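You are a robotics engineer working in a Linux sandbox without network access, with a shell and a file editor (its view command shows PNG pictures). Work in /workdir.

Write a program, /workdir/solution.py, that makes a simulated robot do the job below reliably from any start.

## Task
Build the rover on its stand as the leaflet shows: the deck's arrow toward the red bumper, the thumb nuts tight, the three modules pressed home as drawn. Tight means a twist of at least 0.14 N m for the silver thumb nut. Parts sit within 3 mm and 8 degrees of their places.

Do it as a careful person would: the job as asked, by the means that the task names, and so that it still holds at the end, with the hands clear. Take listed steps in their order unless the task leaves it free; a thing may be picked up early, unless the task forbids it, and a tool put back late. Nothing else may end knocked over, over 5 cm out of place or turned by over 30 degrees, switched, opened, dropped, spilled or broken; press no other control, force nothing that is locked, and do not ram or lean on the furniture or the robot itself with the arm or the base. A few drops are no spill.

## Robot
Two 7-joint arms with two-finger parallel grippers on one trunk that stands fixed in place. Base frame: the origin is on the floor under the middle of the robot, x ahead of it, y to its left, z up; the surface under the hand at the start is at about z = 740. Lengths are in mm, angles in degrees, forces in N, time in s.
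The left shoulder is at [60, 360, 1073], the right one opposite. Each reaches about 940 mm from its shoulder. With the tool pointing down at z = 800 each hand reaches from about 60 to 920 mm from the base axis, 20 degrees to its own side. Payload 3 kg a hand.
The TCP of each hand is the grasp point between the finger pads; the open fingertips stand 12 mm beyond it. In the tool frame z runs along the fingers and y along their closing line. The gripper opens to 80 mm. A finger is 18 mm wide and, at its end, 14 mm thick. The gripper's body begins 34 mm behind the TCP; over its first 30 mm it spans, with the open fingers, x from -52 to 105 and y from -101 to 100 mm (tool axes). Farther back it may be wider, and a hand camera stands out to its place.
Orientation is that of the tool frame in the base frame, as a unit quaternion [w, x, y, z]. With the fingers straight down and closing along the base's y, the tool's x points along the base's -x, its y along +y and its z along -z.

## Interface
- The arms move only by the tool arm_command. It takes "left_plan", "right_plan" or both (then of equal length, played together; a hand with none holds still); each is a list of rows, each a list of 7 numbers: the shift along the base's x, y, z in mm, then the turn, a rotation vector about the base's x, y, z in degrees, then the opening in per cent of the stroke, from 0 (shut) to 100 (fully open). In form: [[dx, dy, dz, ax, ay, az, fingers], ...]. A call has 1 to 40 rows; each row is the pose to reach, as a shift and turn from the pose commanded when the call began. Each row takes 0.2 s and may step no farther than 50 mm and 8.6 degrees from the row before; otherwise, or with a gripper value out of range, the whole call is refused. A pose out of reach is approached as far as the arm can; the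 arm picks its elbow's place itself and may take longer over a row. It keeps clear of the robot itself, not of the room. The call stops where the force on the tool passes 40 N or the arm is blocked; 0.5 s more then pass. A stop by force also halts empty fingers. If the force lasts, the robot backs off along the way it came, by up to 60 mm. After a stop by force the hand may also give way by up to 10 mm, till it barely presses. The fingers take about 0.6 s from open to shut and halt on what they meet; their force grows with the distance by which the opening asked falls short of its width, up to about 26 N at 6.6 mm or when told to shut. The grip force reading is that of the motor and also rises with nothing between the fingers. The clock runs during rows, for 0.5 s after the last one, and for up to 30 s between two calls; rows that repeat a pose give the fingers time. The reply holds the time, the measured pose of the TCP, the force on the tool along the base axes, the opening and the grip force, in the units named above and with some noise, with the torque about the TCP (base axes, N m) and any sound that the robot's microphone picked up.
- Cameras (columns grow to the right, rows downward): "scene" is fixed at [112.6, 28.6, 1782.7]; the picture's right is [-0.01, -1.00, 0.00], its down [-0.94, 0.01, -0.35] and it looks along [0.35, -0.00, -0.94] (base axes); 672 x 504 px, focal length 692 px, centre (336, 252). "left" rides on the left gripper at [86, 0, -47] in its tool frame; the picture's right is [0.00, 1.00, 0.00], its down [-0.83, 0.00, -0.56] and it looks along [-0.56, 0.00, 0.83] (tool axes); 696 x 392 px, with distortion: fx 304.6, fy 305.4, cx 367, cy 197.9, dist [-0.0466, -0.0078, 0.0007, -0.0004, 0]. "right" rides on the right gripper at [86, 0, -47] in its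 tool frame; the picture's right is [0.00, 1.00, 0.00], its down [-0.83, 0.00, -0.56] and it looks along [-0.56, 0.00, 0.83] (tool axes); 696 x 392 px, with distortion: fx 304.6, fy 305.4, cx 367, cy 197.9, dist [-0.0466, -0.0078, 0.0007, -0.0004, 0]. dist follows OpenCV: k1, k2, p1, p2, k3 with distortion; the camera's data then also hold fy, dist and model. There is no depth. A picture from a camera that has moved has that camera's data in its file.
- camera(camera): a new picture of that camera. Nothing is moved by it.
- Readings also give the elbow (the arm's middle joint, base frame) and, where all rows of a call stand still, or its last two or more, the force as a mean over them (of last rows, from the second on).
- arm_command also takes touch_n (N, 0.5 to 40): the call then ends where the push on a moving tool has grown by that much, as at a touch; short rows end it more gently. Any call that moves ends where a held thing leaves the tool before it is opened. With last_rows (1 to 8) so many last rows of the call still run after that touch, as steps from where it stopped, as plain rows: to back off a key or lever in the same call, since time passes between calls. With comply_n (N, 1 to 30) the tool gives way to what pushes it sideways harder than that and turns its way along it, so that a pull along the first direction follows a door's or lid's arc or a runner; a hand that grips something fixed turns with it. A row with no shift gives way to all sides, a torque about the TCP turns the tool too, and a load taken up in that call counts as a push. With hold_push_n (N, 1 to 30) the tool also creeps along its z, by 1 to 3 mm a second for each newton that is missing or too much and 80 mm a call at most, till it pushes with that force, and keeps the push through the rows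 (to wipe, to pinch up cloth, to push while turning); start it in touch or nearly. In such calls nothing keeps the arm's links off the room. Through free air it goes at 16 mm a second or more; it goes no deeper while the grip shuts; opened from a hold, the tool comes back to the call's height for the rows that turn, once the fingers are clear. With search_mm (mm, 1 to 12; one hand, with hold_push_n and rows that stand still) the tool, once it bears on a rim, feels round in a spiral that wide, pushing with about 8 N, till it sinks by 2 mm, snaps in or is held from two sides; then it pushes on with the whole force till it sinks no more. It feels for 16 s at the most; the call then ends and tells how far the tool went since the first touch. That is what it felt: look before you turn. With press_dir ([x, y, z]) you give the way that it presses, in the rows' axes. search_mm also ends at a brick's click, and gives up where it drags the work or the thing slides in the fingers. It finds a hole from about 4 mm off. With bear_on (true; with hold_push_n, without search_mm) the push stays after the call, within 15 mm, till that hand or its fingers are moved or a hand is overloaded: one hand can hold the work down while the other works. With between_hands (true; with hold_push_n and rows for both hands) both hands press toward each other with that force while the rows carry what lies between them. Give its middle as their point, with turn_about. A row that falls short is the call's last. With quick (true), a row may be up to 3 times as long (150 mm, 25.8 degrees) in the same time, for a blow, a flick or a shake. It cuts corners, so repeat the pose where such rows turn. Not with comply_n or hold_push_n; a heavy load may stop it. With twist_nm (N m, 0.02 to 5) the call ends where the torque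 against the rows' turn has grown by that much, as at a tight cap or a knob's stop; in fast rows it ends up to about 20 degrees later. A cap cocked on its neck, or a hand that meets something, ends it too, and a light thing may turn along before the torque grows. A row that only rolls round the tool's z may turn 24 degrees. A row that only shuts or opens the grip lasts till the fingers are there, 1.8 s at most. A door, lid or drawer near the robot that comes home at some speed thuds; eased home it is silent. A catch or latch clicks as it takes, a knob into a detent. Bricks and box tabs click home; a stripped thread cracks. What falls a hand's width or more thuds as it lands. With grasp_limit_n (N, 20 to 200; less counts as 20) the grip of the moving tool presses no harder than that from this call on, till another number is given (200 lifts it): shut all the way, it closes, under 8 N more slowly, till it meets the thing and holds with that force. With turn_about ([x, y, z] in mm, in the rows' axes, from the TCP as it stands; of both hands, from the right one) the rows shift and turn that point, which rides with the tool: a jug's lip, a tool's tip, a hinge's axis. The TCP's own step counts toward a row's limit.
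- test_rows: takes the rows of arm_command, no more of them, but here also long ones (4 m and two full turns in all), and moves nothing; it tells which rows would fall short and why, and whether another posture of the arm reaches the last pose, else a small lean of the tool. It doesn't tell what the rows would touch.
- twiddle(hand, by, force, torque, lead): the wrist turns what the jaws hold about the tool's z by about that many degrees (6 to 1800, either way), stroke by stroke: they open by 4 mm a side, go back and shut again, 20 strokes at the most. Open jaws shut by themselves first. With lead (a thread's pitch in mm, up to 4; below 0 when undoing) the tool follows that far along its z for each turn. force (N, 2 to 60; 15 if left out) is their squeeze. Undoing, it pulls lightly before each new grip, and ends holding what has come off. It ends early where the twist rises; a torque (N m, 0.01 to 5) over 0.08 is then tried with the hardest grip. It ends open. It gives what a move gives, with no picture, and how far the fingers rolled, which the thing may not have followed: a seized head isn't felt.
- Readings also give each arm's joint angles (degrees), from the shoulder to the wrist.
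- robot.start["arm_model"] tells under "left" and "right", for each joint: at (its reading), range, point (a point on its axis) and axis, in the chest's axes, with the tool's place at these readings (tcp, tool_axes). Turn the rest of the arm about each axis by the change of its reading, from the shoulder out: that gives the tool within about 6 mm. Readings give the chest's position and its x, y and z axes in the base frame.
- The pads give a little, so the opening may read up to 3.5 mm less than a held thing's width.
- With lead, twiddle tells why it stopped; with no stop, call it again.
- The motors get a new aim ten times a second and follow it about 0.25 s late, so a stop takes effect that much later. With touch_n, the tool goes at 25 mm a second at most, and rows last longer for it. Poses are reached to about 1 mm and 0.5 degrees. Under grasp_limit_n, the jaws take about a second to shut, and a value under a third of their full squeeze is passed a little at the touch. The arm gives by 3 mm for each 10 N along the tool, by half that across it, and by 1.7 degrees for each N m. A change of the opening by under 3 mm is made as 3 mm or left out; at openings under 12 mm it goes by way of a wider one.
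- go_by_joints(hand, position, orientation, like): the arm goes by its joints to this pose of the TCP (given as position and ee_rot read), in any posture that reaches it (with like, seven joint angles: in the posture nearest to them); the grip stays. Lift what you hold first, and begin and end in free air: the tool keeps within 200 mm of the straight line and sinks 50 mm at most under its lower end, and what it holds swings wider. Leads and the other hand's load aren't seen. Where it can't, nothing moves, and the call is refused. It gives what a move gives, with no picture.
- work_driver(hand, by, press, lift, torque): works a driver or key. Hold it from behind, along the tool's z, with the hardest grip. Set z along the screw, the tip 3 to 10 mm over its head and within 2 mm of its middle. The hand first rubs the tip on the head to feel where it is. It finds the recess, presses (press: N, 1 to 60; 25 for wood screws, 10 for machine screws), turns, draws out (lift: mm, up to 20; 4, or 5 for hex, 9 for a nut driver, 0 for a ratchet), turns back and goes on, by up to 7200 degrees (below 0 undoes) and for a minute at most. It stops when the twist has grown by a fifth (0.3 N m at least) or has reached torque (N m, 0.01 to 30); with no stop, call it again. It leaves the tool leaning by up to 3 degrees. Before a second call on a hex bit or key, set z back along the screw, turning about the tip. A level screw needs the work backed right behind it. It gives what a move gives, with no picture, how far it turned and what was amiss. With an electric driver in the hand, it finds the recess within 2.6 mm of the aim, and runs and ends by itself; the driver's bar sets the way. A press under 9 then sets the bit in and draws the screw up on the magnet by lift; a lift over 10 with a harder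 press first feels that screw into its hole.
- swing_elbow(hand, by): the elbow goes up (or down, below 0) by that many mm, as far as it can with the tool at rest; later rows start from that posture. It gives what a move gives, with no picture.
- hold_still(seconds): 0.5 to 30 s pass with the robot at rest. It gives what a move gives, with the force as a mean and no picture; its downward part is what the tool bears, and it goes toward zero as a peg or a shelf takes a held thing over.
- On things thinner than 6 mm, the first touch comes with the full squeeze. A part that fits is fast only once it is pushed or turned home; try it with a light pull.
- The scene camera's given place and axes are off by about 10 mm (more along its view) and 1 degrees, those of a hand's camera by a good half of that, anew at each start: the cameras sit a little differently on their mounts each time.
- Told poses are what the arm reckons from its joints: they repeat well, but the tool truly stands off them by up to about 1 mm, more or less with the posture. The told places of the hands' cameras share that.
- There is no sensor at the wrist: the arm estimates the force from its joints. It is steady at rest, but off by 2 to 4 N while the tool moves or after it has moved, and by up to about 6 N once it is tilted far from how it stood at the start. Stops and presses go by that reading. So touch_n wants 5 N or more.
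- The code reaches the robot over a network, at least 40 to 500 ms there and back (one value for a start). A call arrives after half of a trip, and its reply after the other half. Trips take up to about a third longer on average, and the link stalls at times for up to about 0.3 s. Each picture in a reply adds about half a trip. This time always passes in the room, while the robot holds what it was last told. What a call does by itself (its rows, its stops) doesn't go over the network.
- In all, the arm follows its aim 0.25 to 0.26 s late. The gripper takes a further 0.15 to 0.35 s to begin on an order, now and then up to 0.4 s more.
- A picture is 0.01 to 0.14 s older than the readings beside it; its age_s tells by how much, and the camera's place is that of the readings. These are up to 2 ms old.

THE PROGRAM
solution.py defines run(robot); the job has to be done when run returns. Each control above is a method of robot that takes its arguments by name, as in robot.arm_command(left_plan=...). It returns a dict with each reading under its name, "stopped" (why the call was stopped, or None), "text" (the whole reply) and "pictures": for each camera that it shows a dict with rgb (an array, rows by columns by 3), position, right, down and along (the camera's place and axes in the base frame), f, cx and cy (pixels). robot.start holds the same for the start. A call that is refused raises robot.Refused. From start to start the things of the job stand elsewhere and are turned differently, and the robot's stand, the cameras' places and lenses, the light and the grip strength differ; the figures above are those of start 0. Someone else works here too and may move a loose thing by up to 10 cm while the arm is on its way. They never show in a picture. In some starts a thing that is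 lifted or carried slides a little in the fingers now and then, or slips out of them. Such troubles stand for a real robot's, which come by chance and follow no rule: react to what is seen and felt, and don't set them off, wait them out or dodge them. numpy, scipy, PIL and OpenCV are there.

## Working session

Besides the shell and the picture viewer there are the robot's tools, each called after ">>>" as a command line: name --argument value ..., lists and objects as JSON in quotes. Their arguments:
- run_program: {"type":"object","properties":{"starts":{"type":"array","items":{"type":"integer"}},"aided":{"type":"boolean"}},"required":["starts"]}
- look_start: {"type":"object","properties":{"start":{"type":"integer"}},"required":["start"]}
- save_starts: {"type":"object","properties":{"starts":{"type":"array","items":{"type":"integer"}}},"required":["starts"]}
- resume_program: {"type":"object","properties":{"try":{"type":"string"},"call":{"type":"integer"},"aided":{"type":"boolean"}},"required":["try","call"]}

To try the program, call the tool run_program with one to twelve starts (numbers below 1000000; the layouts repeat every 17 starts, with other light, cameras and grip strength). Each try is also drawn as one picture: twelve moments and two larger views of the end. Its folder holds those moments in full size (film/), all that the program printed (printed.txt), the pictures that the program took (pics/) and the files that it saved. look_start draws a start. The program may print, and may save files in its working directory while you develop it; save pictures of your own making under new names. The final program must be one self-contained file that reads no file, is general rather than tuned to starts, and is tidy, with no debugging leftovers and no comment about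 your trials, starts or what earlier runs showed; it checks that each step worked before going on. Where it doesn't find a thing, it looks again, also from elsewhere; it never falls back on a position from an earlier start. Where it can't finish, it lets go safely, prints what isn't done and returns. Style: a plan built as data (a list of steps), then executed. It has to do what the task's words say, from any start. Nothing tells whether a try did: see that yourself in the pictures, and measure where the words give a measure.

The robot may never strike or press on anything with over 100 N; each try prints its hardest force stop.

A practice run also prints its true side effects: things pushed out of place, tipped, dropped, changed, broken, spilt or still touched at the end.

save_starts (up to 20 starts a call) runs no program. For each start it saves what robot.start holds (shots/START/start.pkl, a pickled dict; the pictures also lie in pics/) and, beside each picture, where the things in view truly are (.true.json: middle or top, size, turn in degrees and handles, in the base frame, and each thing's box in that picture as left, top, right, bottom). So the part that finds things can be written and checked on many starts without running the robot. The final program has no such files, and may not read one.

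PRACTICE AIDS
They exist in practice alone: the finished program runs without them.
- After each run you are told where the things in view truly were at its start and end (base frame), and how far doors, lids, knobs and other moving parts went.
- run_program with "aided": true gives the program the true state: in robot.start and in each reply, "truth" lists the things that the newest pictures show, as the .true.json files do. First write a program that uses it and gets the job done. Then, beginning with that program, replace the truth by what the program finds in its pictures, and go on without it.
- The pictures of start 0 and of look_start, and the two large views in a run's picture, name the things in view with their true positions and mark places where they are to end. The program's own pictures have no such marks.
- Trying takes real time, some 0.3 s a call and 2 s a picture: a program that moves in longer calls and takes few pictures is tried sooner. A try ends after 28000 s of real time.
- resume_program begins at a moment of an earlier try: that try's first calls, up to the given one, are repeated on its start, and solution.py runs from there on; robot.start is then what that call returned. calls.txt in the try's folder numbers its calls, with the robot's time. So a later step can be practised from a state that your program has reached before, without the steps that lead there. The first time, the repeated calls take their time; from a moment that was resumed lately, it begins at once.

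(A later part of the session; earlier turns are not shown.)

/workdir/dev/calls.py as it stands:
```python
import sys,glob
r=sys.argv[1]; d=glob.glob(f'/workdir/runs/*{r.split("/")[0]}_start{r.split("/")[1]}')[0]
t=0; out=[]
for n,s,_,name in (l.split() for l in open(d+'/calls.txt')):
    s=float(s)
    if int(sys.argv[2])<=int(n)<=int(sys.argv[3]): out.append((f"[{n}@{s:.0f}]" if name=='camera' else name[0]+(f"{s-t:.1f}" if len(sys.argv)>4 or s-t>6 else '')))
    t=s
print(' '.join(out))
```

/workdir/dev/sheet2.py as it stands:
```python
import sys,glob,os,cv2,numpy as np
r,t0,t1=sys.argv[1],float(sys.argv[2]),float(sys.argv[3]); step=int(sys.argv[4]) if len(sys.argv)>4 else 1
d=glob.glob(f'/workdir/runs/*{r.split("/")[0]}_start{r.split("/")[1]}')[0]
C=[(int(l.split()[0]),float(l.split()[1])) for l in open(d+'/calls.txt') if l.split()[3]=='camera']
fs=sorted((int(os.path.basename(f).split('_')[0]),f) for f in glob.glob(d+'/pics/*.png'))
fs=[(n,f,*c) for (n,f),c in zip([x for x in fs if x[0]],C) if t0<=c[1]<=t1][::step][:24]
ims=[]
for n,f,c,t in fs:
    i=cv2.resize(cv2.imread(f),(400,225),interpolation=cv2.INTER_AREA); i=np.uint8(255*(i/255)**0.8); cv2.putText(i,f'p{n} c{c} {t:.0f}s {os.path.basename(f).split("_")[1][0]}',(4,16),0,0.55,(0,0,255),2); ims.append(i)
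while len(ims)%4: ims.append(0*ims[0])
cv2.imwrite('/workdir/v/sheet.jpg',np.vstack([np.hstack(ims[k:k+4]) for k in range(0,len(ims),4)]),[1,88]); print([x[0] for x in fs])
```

View /workdir/v/sheet.jpg

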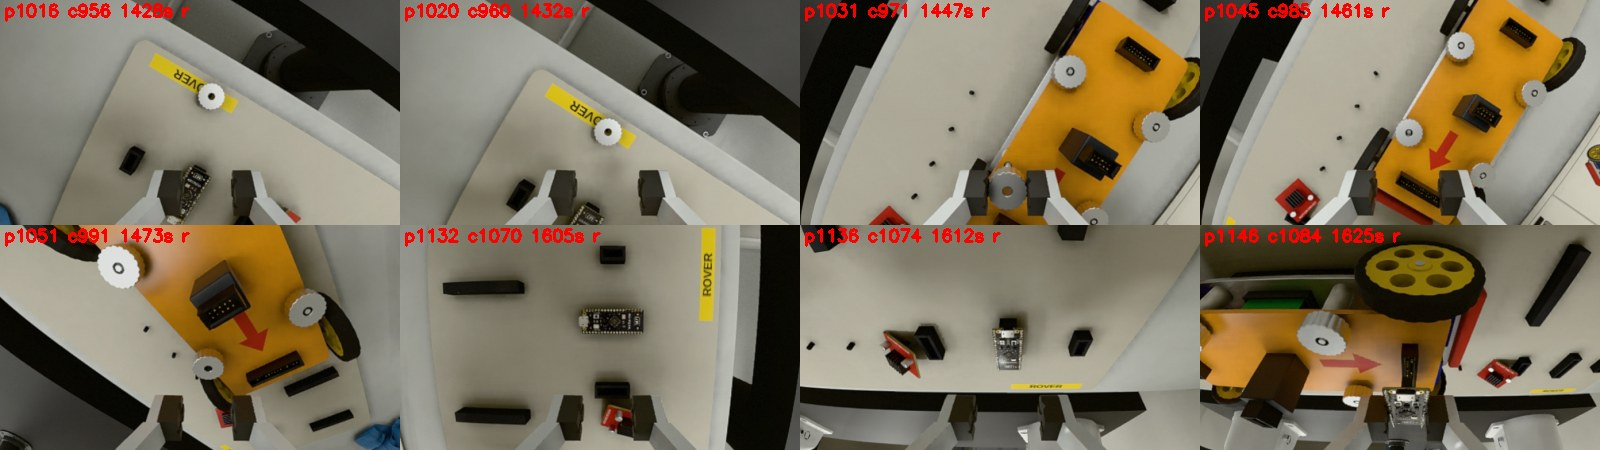

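```bash
cd /workdir/dev; python calls.py 45/1034 1080 1225 t; python sheet2.py 45/1034 1620 1812
```

```text
a1.5 g1.9 a1.3 h1.1 [1084@1625] a1.4 a0.7 a0.8 a0.7 a0.8 a0.7 a0.8 a0.9 a0.7 a0.8 a0.7 a0.8 a0.7 a0.8 a0.7 a0.8 a0.7 a0.8 a0.7 a0.8 a0.7 a0.8 a0.7 a1.8 a1.8 a1.7 h1.1 [1112@1649] a2.0 g1.2 h1.1 [1116@1654] g4.0 h1.1 [1119@1659] g3.3 h1.1 [1122@1663] g3.9 g3.2 a1.4 a1.9 a1.3 g2.2 a1.9 a2.0 a0.7 a0.8 a0.7 a0.8 a0.7 a0.8 a0.7 a0.8 a0.7 a0.8 a0.7 a0.8 a0.7 a0.8 a0.7 a0.8 a0.7 a0.8 a1.7 a1.8 h2.0 g2.4 a1.7 a1.6 g2.2 h1.0 [1157@1709] g3.7 h1.0 [1160@1714] g3.6 h1.1 [1163@1719] h1.7 [1165@1720] h2.3 g1.4 h1.0 [1169@1725] g4.1 h1.0 [1172@1730] g3.2 h1.0 [1175@1735] g2.6 a1.7 a2.0 a1.1 g2.2 a2.0 a0.7 a0.8 a0.7 a0.8 a0.7 a0.8 a0.7 a0.8 a0.7 a0.8 a0.7 a0.8 a0.7 a0.7 a0.8 a0.7 a0.8 a0.7 a0.8 a1.7 a1.8 h2.0 g2.3 a1.8 a1.5 g2.3 h1.0 [1209@1775] g3.6 h1.1 [1212@1780] g3.7 h1.0 [1215@1784] h1.6 [1217@1786] a1.2 h1.2 [1220@1789] g3.6 h1.0 [1223@1793] g3.7 h1.1
[1146, 1175, 1179, 1182, 1185, 1220, 1223, 1226, 1228, 1232, 1235, 1239, 1273, 1276, 1279, 1281, 1284, 1287, 1290, 1293, 1296, 1300]
```

View /workdir/v/sheet.jpg

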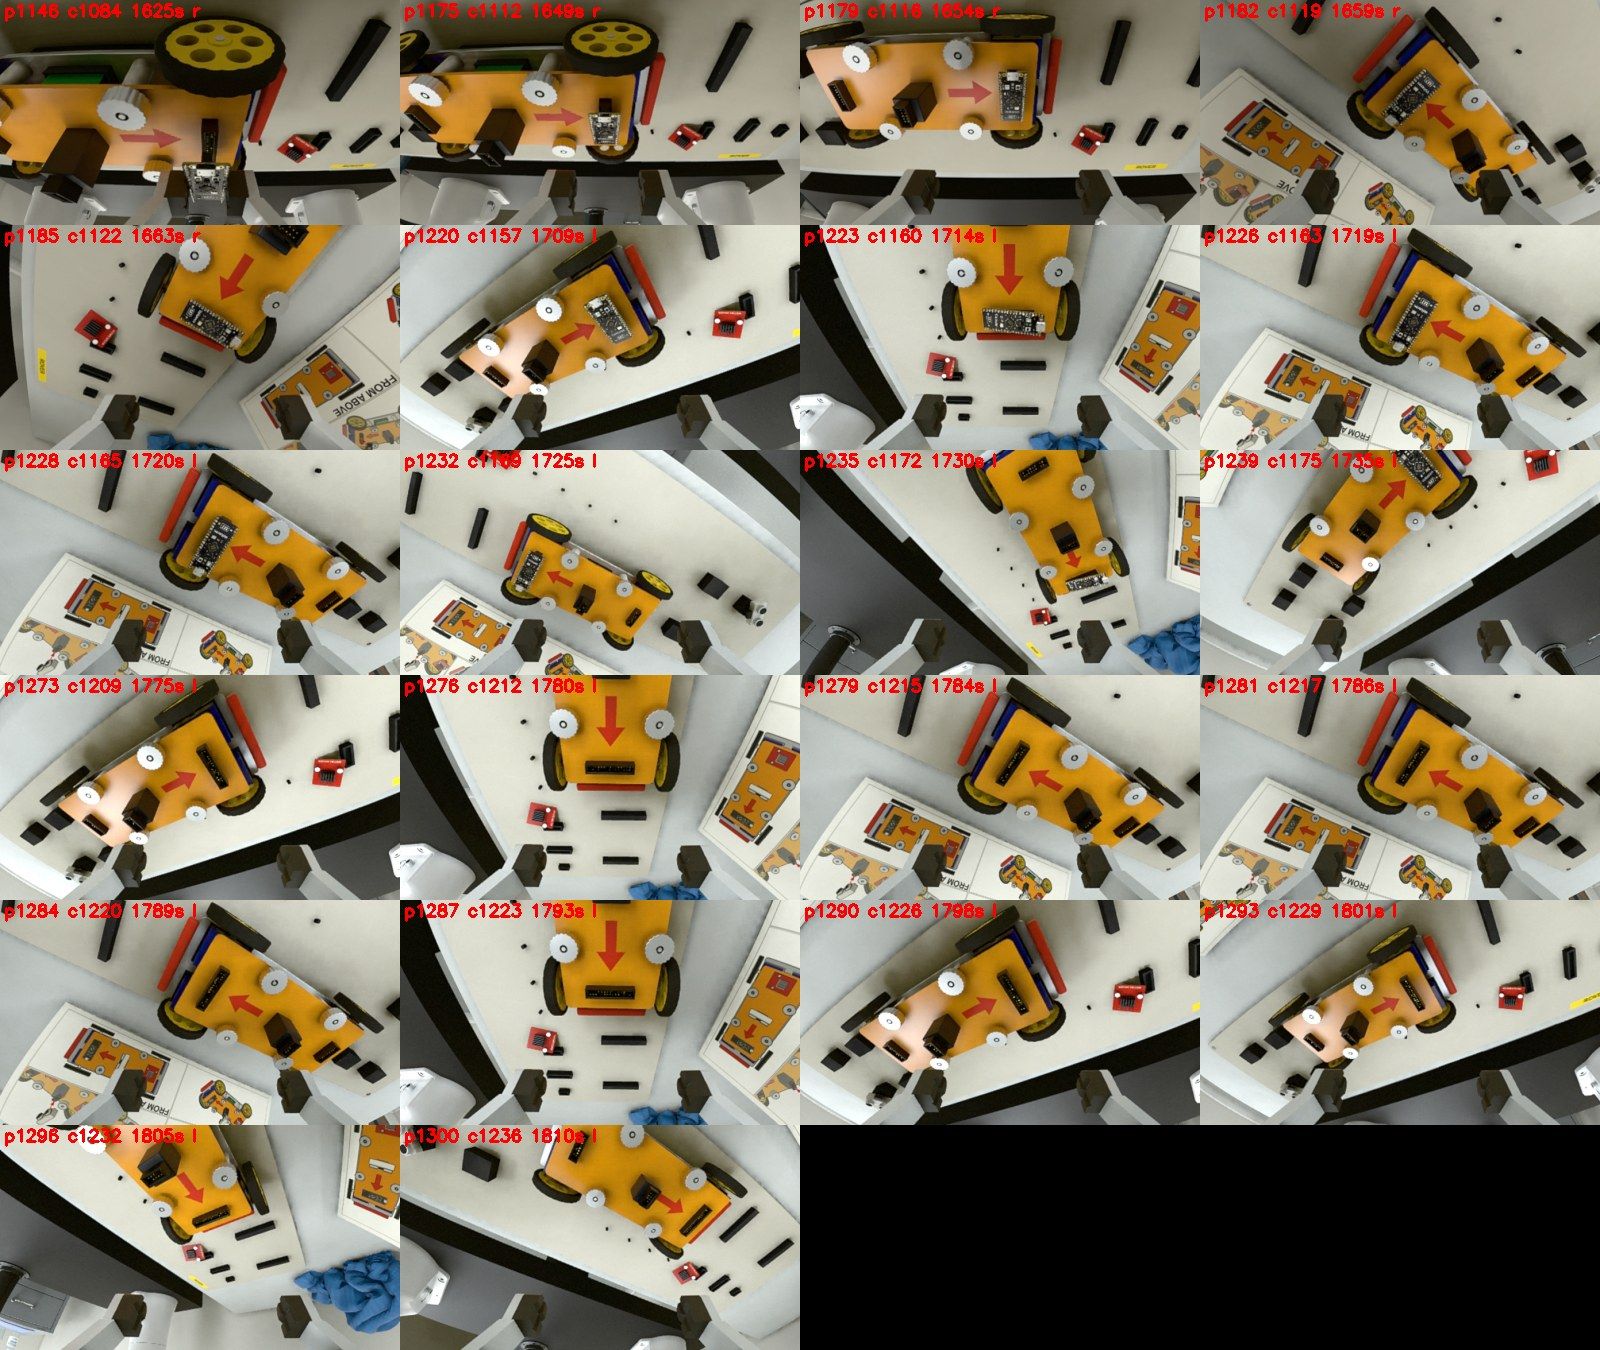

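```bash
cd /workdir/dev; cat x_fresh.py; echo ----; cat x_flip.py; echo ----; sed -n 1,152p src/b_kit.py; sed -n 1060,1072p ../runs/045_start1034/calls.txt
```

```text
_Builder = Builder
def fresh(robot):
    """Starts the job anew in a resumed state of a final-build try."""
    now = robot.start; robot.start = pickle.load(open(SAVED, 'rb')); b = Builder(robot)
    for a in b.arms:
        a.reply = now; a.commanded = tool_pose(now, a.side); a.jaws = float(a.reading('opening'))
    for a in b.arms:
        if a.tool[2, 3] < 1000: a.slide(at_height(a.tool, 1000))
        a.set_jaws(STROKE)
    return b
def _run(robot):
    b = fresh(robot)
    for step in PLAN:
        if not attempt(b, step) and step.needed: break
    if UNTIL > 50: b.withdraw()
----
_Builder = Builder
def fresh(robot):
    """Starts the job anew in a resumed state of a final-build try."""
    now = robot.start; robot.start = pickle.load(open(SAVED, 'rb')); b = Builder(robot)
    for a in b.arms:
        a.reply = now; a.commanded = tool_pose(now, a.side); a.jaws = float(a.reading('opening'))
    for a in b.arms:
        if a.tool[2, 3] < 1000: a.slide(at_height(a.tool, 1000))
        a.set_jaws(STROKE)
    return b
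def _run(robot):
    b = fresh(robot); _B[0] = b
    attempt(b, PLAN[0])
    b.scene.things = [t for t in b.scene.things if t.kind.name != 'wheel drive']
    for seat in DRIVE_SEATS:
        t = Thing(seat.kind, seat.pose); t.seat = seat; b.scene.things.append(t)
    attempt(b, PLAN[1])
    attempt(b, Step("check the drives", Builder.inspect, [DRIVE_SEATS]))
    b.withdraw()
----


# ---------------------------------------------------------------- the kit
# The kit's frame lies on the table under the middle of the chassis: x toward the bumper, z up.

TABLE_HEIGHT, WALL, LEAFLET_WIDTH = 740, 660, 420
MAT_TOP, PLATE_TOP, DECK_TOP, STAND_END = 8, 42, 69, 65
CORNERS = [(-1, 1), (1, 1), (-1, -1), (1, -1)]
STUDS = [(40 * a, 36 * b) for a, b in CORNERS]
POCKETS = [(84 * a, 26 * b) for a, b in CORNERS]
BLOCKS = [(x, y) for x in (-280, -190) for y in (17.5, -92.5)]
HOLDERS = [(222, -95, 32), (285, -95, 47), (342, -95, 21.6)]
DECK_ON_RAILS = (255, 20, 23)

TABLE, MAT = box(PALE, (1220, 700, 30), (50, 137, -15)), box(PALE, (780, 280, MAT_TOP), (0, -55, MAT_TOP / 2))
BENCH = Shape([TABLE, MAT], step=6)
SHADE = Shape([box(DARK, (256, 128, 1), (0, 0, MAT_TOP))])
LEAFLET = Shape([box(MIXED, (LEAFLET_WIDTH + 10, 324, 6), (0, 3, -3))], step=10)
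CHASSIS = Shape(
    [box(PALE, (232, 92, 3), (0, 0, 40.5)), box(RED, (10, 79, 9), (120, 0, PLATE_TOP))]
    + [wall for x, y in POCKETS for wall in walls(DARK, (41.1, 35.1), 2, 6.2, (x, y, PLATE_TOP))]
    + walls(DARK, (37.1, 71.1), 2, 6.2, (0, 0, PLATE_TOP))
    + [rod(METAL, 4.5, 38, (x, y, PLATE_TOP + 19)) for x, y in STUDS], step=3)
BOARD = Shape(
    [box(DARK, (2 * STAND_END, 70, 31), (0, 0, 23.5)), box(YELLOW, (85, 14, 0.1), (328, -183, MAT_TOP))]
    + [box(DARK, (35.8, 29.8, 22), (x, y, MAT_TOP + 11)) for x, y in BLOCKS]
    + [rod(DARK, 4.2, 6, (10 + 45 * k, -100, MAT_TOP + 3)) for k in range(4)]
    + [wall for x, y, long in HOLDERS for wall in walls(DARK, (6.2, long - 6), 3, 10, (x, y, MAT_TOP))], step=3)
FIXTURES = Shape(CHASSIS.solids + BOARD.solids, step=3)
RAILS = Shape([box(DARK, (9.8, 69.7, 12), (x, 20, MAT_TOP + 6)) for x in (195, 315)], step=3)

DRIVE = Shape([box(BLUE, (40, 34, 20), (0, 0, -0.7)), box(MIXED, (30, 16, 0.1), (0, -2, 9.3)),
               rod(DARK, 59.2, 9.6, (0, 28, 0), 1), rod(YELLOW, 49.2, 10, (0, 28, 0), 1)])
BATTERY = Shape([box(GREEN, (36, 70, 19), (0, 0, 0))] + [box(WHITE, (14.1, 60.2, 0.1), (x, 0, 9.5)) for x in (-8, 8)])
SPACER = Shape([rod(WHITE, 12.1, 23.8, (0, 0, 0)), rod(DARK, 5.4, 23.9, (0, 0, 0))], step=1.2)
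NUT = Shape([rod(METAL, 21.4, 9, (0, 0, 1.5)), rod(METAL, 12.5, 3, (0, 0, -4.5)), rod(DARK, 5.4, 12.1, (0, 0, 0))],
            step=1.5)
DECK = Shape([box(ORANGE, (199.4, 85.6, 3), (0, 0, -1.5)), box(DARK, (19.5, 21.5, 29.6), (0, 0, 14.8)),
              box(DARK, (9, 18.6, 39), (0, 0, 19.5)), box(DARK, (9, 44, 9), (80, 0, 4.5)),
              box(DARK, (9, 28.8, 9), (-78, 0, 4.5))] + [rod(MIXED, 6, 0.1, (x, y, 0)) for x, y in STUDS], step=3)
DRIVER = Shape([box(RED, (34, 40, 0.1), (0, 0, 0)), box(PALE, (34, 40, 1.5), (0, 0, -0.8)),
                box(RED, (34, 40, 0.1), (0, 0, -1.6)), box(DARK, (5.5, 25, 8), (0, 0, -5.6)),
                box(DARK, (15.6, 15.6, 9), (0, 3.1, 4.5))] + [rod(METAL, 6, 6.8, (x, -9, 3.4)) for x in (-12.5, 12.5)])
CONTROLLER = Shape([box(DARK, (21, 51, 1.3), (0, 0, -0.65)), box(DARK, (5.5, 40.4, 8), (0, 0, -5.3)),
                    box(METAL, (7.6, 5.6, 2.6), (0, 25.1, 1.3)), box(METAL, (3.8, 3, 0.8), (4, -9.2, 0.4)),
                    box(METAL, (13, 2.2, 0.1), (0, -14.2, 0)), box(METAL, (16, 3, 0.1), (0, 23.8, 0))]
                   + [box(METAL, (3.6, 4.3, 1.2), (x, 13.8, 0.6)) for x in (-4.1, 4.1)]
                   + [box(METAL, (2.4, 50, 0.6), (x, 0, 0.3)) for x in (-9.3, 9.3)], step=1.5)
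SONAR = Shape([box(WHITE, (11.6, 46, 22), (0, 0, 0)), box(DARK, (5.5, 14.6, 8), (2, 0, -15))]
              + [rod(METAL, 16, 7, (9.3, y, 0), 0) for y in (-13, 13)]
              + [rod(DARK, 13, 0.1, (12.8, y, 0), 0) for y in (-13, 13)])

STROKE, FINGERTIP = 80, 12.5
FINGER = Shape([box(DARK, (wide, thick, front - back), (0, thick / 2, (front + back) / 2)) for wide, thick, back, front
                in ((18, 14, -5.5, FINGERTIP), (20, 18, -12, -5.5), (21, 22, -18, -12), (21, 26, -34, -18))])
PALM = Shape([box(WHITE, (40, 202, 30), (0, 0, -49)), box(WHITE, (62, 204, 42), (0, 0, -85)),
              box(WHITE, (26, 30, 38), (-40, 0, -63)), box(DARK, (37, 44, 34), (88.5, 0, -66)),
              box(DARK, (56, 30, 30), (54, 0, -83)), rod(WHITE, 120, 130, (0, 0, -171))])


def finger_poses(opening):
    """Where the two fingers are in the tool frame."""
    return [pose(opening / 2 * Y), pose(-opening / 2 * Y, turn(180 * Z))]


# Two opposite faces that the jaws can hold: their middle, the size of the box that they bound, the axis
# across them, and how much less this grip is liked than the best one.
Grip = namedtuple("Grip", "centre size axis cost", defaults=[0])
Grasps = namedtuple("Grasps", "tools widths costs families")


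class Kind:
    """A sort of part: how it looks, where jaws hold it, which ways up it can rest, and which turns leave it alike."""

    def __init__(self, name, count, shape, grips, steady_rests, other_rests=(), alike=(0 * Z,)):
        self.name, self.count, self.shape, self.grips = name, count, shape, grips
        self.steady_rests, self.rests = unit(steady_rests), unit([steady_rests[0], *other_rests, *steady_rests[1:]])
        self.alike, self.round = pose(axes=turn(np.array(alike))), len(alike) > 2
        self.skin = np.concatenate(shape.rims)
        self.corners = self.skin[np.unique(np.argmax(self.skin @ directions(80).T, 0))]

    @cached_property
    def sketches(self):
        """For each direction of sight: edge points, their tangents, face points, their paints, and both weights."""
        shape, rows = self.shape, []
        points, normals, areas, colours = shape.faces(shape.step)
        for sight in SIGHTS:
            eye = shape.middle + 200 * sight
            shown = outline(shape, np.eye(4), eye)[0]
            drawn = length(np.cross(shape.edges[1][shown], sight))
            bare = shape.cast(eye, unit(points - eye))[0] > length(points - eye) - 0.05
            telling = bare * areas * abs(normals @ sight) * np.where(colours > METAL, 1, 0.12)
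            e, f = (np.searchsorted(np.cumsum(w), (np.arange(48) + 0.5) / 48 * w.sum()) for w in (drawn, telling))
            rows.append((shape.edges[0][shown[e]].T, shape.edges[1][shown[e]].T, points[f].T, colours[f],
                         drawn.sum(), telling.sum()))
        edges, tangents, faces, colours, drawn, telling = map(np.array, zip(*rows))
        return *map(np.float32, (edges, tangents, faces)), colours, drawn / drawn.mean(), telling / telling.mean()

    @cached_property
    def grasps(self):
        """Tool poses in the part's frame at which the pads hold it well and nothing else of the hand meets it."""
        found = []
        for grip in self.grips:
            across, half = np.eye(3)[grip.axis], np.array(grip.size) / 2 * (np.arange(3) != grip.axis)
            face = np.array(list(itertools.product(*(h * spaced(h, 1.5) for h in half))))
            width, step = grip.size[grip.axis], np.clip(half.max() / 5, 1.5, 4)
            shifts = np.array([(a * step, 0, b)
                               for a in range(-5, 6) for b in np.arange(-half.max() - 12, 4, 0.7 * step)])
            for degrees in np.arange(0, 360, 7.5):
                along = turn(degrees * across) @ np.roll(across, 1)
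                axes = np.c_[np.cross(across, along), across, along]
                pads = face @ axes - shifts[:, None]
                depth = np.minimum(9 - abs(pads[..., 0]), np.minimum(FINGERTIP - 0.5 - pads[..., 2], pads[..., 2] + 7))
                hold = np.minimum(ramp(depth, 0, 2.5).sum(1) / np.sum(length(face) < 7.5), 1)
                kept, hold = shifts[hold > 0.33], hold[hold > 0.33]
                skin = (self.skin[::2] - grip.centre) @ axes - kept[:, None]
                beside = np.maximum(abs(skin[..., 0]) - 10, skin[..., 2] - FINGERTIP)
                room = np.minimum(np.where(abs(skin[..., 1]) > width / 2 + 0.3, beside, 9), skin[..., 2] + 33).min(1)
                lever = (self.shape.middle - grip.centre) @ axes - kept - 4 * Z
                costs = (grip.cost + 3 * (1 - hold) ** 2 + 0.03 * abs(lever[:, 0]) + 0.01 * abs(lever[:, 2])
                         + ramp(room, 5, 1))
                tools, costs = pose(grip.centre + kept @ axes.T, axes)[room > 2], costs[room > 2]
                for flip in (0,) if self.round else (0, 180):
                    found.append((tools @ pose(axes=turn(flip * Z)), width + 0 * costs, costs, len(found) + 0 * costs))
        return Grasps(*(np.concatenate(column) for column in zip(*found)))


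SIGHTS = directions(160)
ROUND = [a * Z for a in range(0, 360, 15)]
KINDS = {kind.name: kind for kind in [
    Kind("deck", 1, DECK, [Grip((0, 0, 18), (19.5, 21.5, 22), 1), Grip((0, 0, 18), (19.5, 21.5, 22), 0, 0.3)], [Z]),
    Kind("wheel drive", 4, DRIVE,
         [Grip((0, 0, -0.7), (40, 34, 20), 0), Grip((0, 0, -0.7), (40, 34, 20), 2, 0.3)]
         + [Grip((x, 28, z), (14, 10, 14), 1, 1.0) for x, _, z in turn(np.outer(range(0, 360, 45), Y)) @ (21 * X)]
         + [Grip((0, 28, 0), (59.2, 10, 0), 0, 1.5), Grip((0, 28, 0), (0, 10, 59.2), 2, 1.5)],
         [(0, 0.44, 0.9), Y, -Y, (0.97, 0.24, 0), (-0.97, 0.24, 0), (0, 0.42, -0.91)]),
    Kind("battery", 1, BATTERY, [Grip((0, 0, 0), (36, 70, 19), 0), Grip((0, 0, 0), (36, 70, 19), 2, 0.3),
                                 Grip((0, 0, 0), (36, 70, 19), 1, 1)], [Z, X, -X, -Z, Y, -Y], [], [0 * Z, 180 * Z]),
    Kind("motor driver", 1, DRIVER, [Grip((0, 0, -0.8), (34, 40, 0), 0), Grip((0, 0, -0.8), (34, 40, 0), 1, 0.1),
                                     Grip((0, 3.1, 4.5), (15.6, 15.6, 9), 1, 0.6)],
         [Z, (0.5, 0, 0.87), (-0.5, 0, 0.87), -Z]),
    Kind("controller", 1, CONTROLLER, [Grip((0, 0, -0.6), (21, 51, 0), 0), Grip((0, 1.2, 0), (8, 53.4, 0), 1, 1.5),
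                                       Grip((0, 0, -5.3), (5.5, 40.4, 8), 1, 1)],
         [Z, (1, 0, 1), (-1, 0, 1), -Z]),
    Kind("range sensor", 1, SONAR, [Grip((0, 0, 0), (12, 46, 22), 1), Grip((3.5, 0, 0), (18.6, 16, 10), 0, 1),
                                    Grip((2, 0, -4), (5.5, 14.6, 30), 2, 1)], [X, Y, -Y, -X, -Z], [Z]),
    Kind("thumb nut", 4, NUT, [Grip((0, 0, 1.5), (0, 21.4, 9), 1), Grip((0, 0, 0), (9, 9, 12), 2, 0.5)],
         [Z, X, -Z], [], ROUND),
    Kind("spacer", 4, SPACER,
         [Grip((0, 0, 0), (0, 12, 24), 1), Grip((0, 0, 0), (8, 8, 24), 2, 0.5), Grip((3.5, 0, 0), (4, 4, 24), 2, 4)],
         [Z, X], [], ROUND + [turn(half / 2) @ (180 * X) for half in ROUND]),
]}
1060 1589.8 s arm_command
1061 1590.9 s arm_command
1062 1591.9 s arm_command
1063 1593.2 s arm_command
1064 1594.2 s arm_command
1065 1595.9 s arm_command
1066 1597.7 s arm_command
1067 1602.2 s go_by_joints
1068 1604.2 s arm_command
1069 1605.3 s hold_still
1070 1605.3 s camera
1071 1606.7 s arm_command
1072 1610.9 s go_by_joints
```

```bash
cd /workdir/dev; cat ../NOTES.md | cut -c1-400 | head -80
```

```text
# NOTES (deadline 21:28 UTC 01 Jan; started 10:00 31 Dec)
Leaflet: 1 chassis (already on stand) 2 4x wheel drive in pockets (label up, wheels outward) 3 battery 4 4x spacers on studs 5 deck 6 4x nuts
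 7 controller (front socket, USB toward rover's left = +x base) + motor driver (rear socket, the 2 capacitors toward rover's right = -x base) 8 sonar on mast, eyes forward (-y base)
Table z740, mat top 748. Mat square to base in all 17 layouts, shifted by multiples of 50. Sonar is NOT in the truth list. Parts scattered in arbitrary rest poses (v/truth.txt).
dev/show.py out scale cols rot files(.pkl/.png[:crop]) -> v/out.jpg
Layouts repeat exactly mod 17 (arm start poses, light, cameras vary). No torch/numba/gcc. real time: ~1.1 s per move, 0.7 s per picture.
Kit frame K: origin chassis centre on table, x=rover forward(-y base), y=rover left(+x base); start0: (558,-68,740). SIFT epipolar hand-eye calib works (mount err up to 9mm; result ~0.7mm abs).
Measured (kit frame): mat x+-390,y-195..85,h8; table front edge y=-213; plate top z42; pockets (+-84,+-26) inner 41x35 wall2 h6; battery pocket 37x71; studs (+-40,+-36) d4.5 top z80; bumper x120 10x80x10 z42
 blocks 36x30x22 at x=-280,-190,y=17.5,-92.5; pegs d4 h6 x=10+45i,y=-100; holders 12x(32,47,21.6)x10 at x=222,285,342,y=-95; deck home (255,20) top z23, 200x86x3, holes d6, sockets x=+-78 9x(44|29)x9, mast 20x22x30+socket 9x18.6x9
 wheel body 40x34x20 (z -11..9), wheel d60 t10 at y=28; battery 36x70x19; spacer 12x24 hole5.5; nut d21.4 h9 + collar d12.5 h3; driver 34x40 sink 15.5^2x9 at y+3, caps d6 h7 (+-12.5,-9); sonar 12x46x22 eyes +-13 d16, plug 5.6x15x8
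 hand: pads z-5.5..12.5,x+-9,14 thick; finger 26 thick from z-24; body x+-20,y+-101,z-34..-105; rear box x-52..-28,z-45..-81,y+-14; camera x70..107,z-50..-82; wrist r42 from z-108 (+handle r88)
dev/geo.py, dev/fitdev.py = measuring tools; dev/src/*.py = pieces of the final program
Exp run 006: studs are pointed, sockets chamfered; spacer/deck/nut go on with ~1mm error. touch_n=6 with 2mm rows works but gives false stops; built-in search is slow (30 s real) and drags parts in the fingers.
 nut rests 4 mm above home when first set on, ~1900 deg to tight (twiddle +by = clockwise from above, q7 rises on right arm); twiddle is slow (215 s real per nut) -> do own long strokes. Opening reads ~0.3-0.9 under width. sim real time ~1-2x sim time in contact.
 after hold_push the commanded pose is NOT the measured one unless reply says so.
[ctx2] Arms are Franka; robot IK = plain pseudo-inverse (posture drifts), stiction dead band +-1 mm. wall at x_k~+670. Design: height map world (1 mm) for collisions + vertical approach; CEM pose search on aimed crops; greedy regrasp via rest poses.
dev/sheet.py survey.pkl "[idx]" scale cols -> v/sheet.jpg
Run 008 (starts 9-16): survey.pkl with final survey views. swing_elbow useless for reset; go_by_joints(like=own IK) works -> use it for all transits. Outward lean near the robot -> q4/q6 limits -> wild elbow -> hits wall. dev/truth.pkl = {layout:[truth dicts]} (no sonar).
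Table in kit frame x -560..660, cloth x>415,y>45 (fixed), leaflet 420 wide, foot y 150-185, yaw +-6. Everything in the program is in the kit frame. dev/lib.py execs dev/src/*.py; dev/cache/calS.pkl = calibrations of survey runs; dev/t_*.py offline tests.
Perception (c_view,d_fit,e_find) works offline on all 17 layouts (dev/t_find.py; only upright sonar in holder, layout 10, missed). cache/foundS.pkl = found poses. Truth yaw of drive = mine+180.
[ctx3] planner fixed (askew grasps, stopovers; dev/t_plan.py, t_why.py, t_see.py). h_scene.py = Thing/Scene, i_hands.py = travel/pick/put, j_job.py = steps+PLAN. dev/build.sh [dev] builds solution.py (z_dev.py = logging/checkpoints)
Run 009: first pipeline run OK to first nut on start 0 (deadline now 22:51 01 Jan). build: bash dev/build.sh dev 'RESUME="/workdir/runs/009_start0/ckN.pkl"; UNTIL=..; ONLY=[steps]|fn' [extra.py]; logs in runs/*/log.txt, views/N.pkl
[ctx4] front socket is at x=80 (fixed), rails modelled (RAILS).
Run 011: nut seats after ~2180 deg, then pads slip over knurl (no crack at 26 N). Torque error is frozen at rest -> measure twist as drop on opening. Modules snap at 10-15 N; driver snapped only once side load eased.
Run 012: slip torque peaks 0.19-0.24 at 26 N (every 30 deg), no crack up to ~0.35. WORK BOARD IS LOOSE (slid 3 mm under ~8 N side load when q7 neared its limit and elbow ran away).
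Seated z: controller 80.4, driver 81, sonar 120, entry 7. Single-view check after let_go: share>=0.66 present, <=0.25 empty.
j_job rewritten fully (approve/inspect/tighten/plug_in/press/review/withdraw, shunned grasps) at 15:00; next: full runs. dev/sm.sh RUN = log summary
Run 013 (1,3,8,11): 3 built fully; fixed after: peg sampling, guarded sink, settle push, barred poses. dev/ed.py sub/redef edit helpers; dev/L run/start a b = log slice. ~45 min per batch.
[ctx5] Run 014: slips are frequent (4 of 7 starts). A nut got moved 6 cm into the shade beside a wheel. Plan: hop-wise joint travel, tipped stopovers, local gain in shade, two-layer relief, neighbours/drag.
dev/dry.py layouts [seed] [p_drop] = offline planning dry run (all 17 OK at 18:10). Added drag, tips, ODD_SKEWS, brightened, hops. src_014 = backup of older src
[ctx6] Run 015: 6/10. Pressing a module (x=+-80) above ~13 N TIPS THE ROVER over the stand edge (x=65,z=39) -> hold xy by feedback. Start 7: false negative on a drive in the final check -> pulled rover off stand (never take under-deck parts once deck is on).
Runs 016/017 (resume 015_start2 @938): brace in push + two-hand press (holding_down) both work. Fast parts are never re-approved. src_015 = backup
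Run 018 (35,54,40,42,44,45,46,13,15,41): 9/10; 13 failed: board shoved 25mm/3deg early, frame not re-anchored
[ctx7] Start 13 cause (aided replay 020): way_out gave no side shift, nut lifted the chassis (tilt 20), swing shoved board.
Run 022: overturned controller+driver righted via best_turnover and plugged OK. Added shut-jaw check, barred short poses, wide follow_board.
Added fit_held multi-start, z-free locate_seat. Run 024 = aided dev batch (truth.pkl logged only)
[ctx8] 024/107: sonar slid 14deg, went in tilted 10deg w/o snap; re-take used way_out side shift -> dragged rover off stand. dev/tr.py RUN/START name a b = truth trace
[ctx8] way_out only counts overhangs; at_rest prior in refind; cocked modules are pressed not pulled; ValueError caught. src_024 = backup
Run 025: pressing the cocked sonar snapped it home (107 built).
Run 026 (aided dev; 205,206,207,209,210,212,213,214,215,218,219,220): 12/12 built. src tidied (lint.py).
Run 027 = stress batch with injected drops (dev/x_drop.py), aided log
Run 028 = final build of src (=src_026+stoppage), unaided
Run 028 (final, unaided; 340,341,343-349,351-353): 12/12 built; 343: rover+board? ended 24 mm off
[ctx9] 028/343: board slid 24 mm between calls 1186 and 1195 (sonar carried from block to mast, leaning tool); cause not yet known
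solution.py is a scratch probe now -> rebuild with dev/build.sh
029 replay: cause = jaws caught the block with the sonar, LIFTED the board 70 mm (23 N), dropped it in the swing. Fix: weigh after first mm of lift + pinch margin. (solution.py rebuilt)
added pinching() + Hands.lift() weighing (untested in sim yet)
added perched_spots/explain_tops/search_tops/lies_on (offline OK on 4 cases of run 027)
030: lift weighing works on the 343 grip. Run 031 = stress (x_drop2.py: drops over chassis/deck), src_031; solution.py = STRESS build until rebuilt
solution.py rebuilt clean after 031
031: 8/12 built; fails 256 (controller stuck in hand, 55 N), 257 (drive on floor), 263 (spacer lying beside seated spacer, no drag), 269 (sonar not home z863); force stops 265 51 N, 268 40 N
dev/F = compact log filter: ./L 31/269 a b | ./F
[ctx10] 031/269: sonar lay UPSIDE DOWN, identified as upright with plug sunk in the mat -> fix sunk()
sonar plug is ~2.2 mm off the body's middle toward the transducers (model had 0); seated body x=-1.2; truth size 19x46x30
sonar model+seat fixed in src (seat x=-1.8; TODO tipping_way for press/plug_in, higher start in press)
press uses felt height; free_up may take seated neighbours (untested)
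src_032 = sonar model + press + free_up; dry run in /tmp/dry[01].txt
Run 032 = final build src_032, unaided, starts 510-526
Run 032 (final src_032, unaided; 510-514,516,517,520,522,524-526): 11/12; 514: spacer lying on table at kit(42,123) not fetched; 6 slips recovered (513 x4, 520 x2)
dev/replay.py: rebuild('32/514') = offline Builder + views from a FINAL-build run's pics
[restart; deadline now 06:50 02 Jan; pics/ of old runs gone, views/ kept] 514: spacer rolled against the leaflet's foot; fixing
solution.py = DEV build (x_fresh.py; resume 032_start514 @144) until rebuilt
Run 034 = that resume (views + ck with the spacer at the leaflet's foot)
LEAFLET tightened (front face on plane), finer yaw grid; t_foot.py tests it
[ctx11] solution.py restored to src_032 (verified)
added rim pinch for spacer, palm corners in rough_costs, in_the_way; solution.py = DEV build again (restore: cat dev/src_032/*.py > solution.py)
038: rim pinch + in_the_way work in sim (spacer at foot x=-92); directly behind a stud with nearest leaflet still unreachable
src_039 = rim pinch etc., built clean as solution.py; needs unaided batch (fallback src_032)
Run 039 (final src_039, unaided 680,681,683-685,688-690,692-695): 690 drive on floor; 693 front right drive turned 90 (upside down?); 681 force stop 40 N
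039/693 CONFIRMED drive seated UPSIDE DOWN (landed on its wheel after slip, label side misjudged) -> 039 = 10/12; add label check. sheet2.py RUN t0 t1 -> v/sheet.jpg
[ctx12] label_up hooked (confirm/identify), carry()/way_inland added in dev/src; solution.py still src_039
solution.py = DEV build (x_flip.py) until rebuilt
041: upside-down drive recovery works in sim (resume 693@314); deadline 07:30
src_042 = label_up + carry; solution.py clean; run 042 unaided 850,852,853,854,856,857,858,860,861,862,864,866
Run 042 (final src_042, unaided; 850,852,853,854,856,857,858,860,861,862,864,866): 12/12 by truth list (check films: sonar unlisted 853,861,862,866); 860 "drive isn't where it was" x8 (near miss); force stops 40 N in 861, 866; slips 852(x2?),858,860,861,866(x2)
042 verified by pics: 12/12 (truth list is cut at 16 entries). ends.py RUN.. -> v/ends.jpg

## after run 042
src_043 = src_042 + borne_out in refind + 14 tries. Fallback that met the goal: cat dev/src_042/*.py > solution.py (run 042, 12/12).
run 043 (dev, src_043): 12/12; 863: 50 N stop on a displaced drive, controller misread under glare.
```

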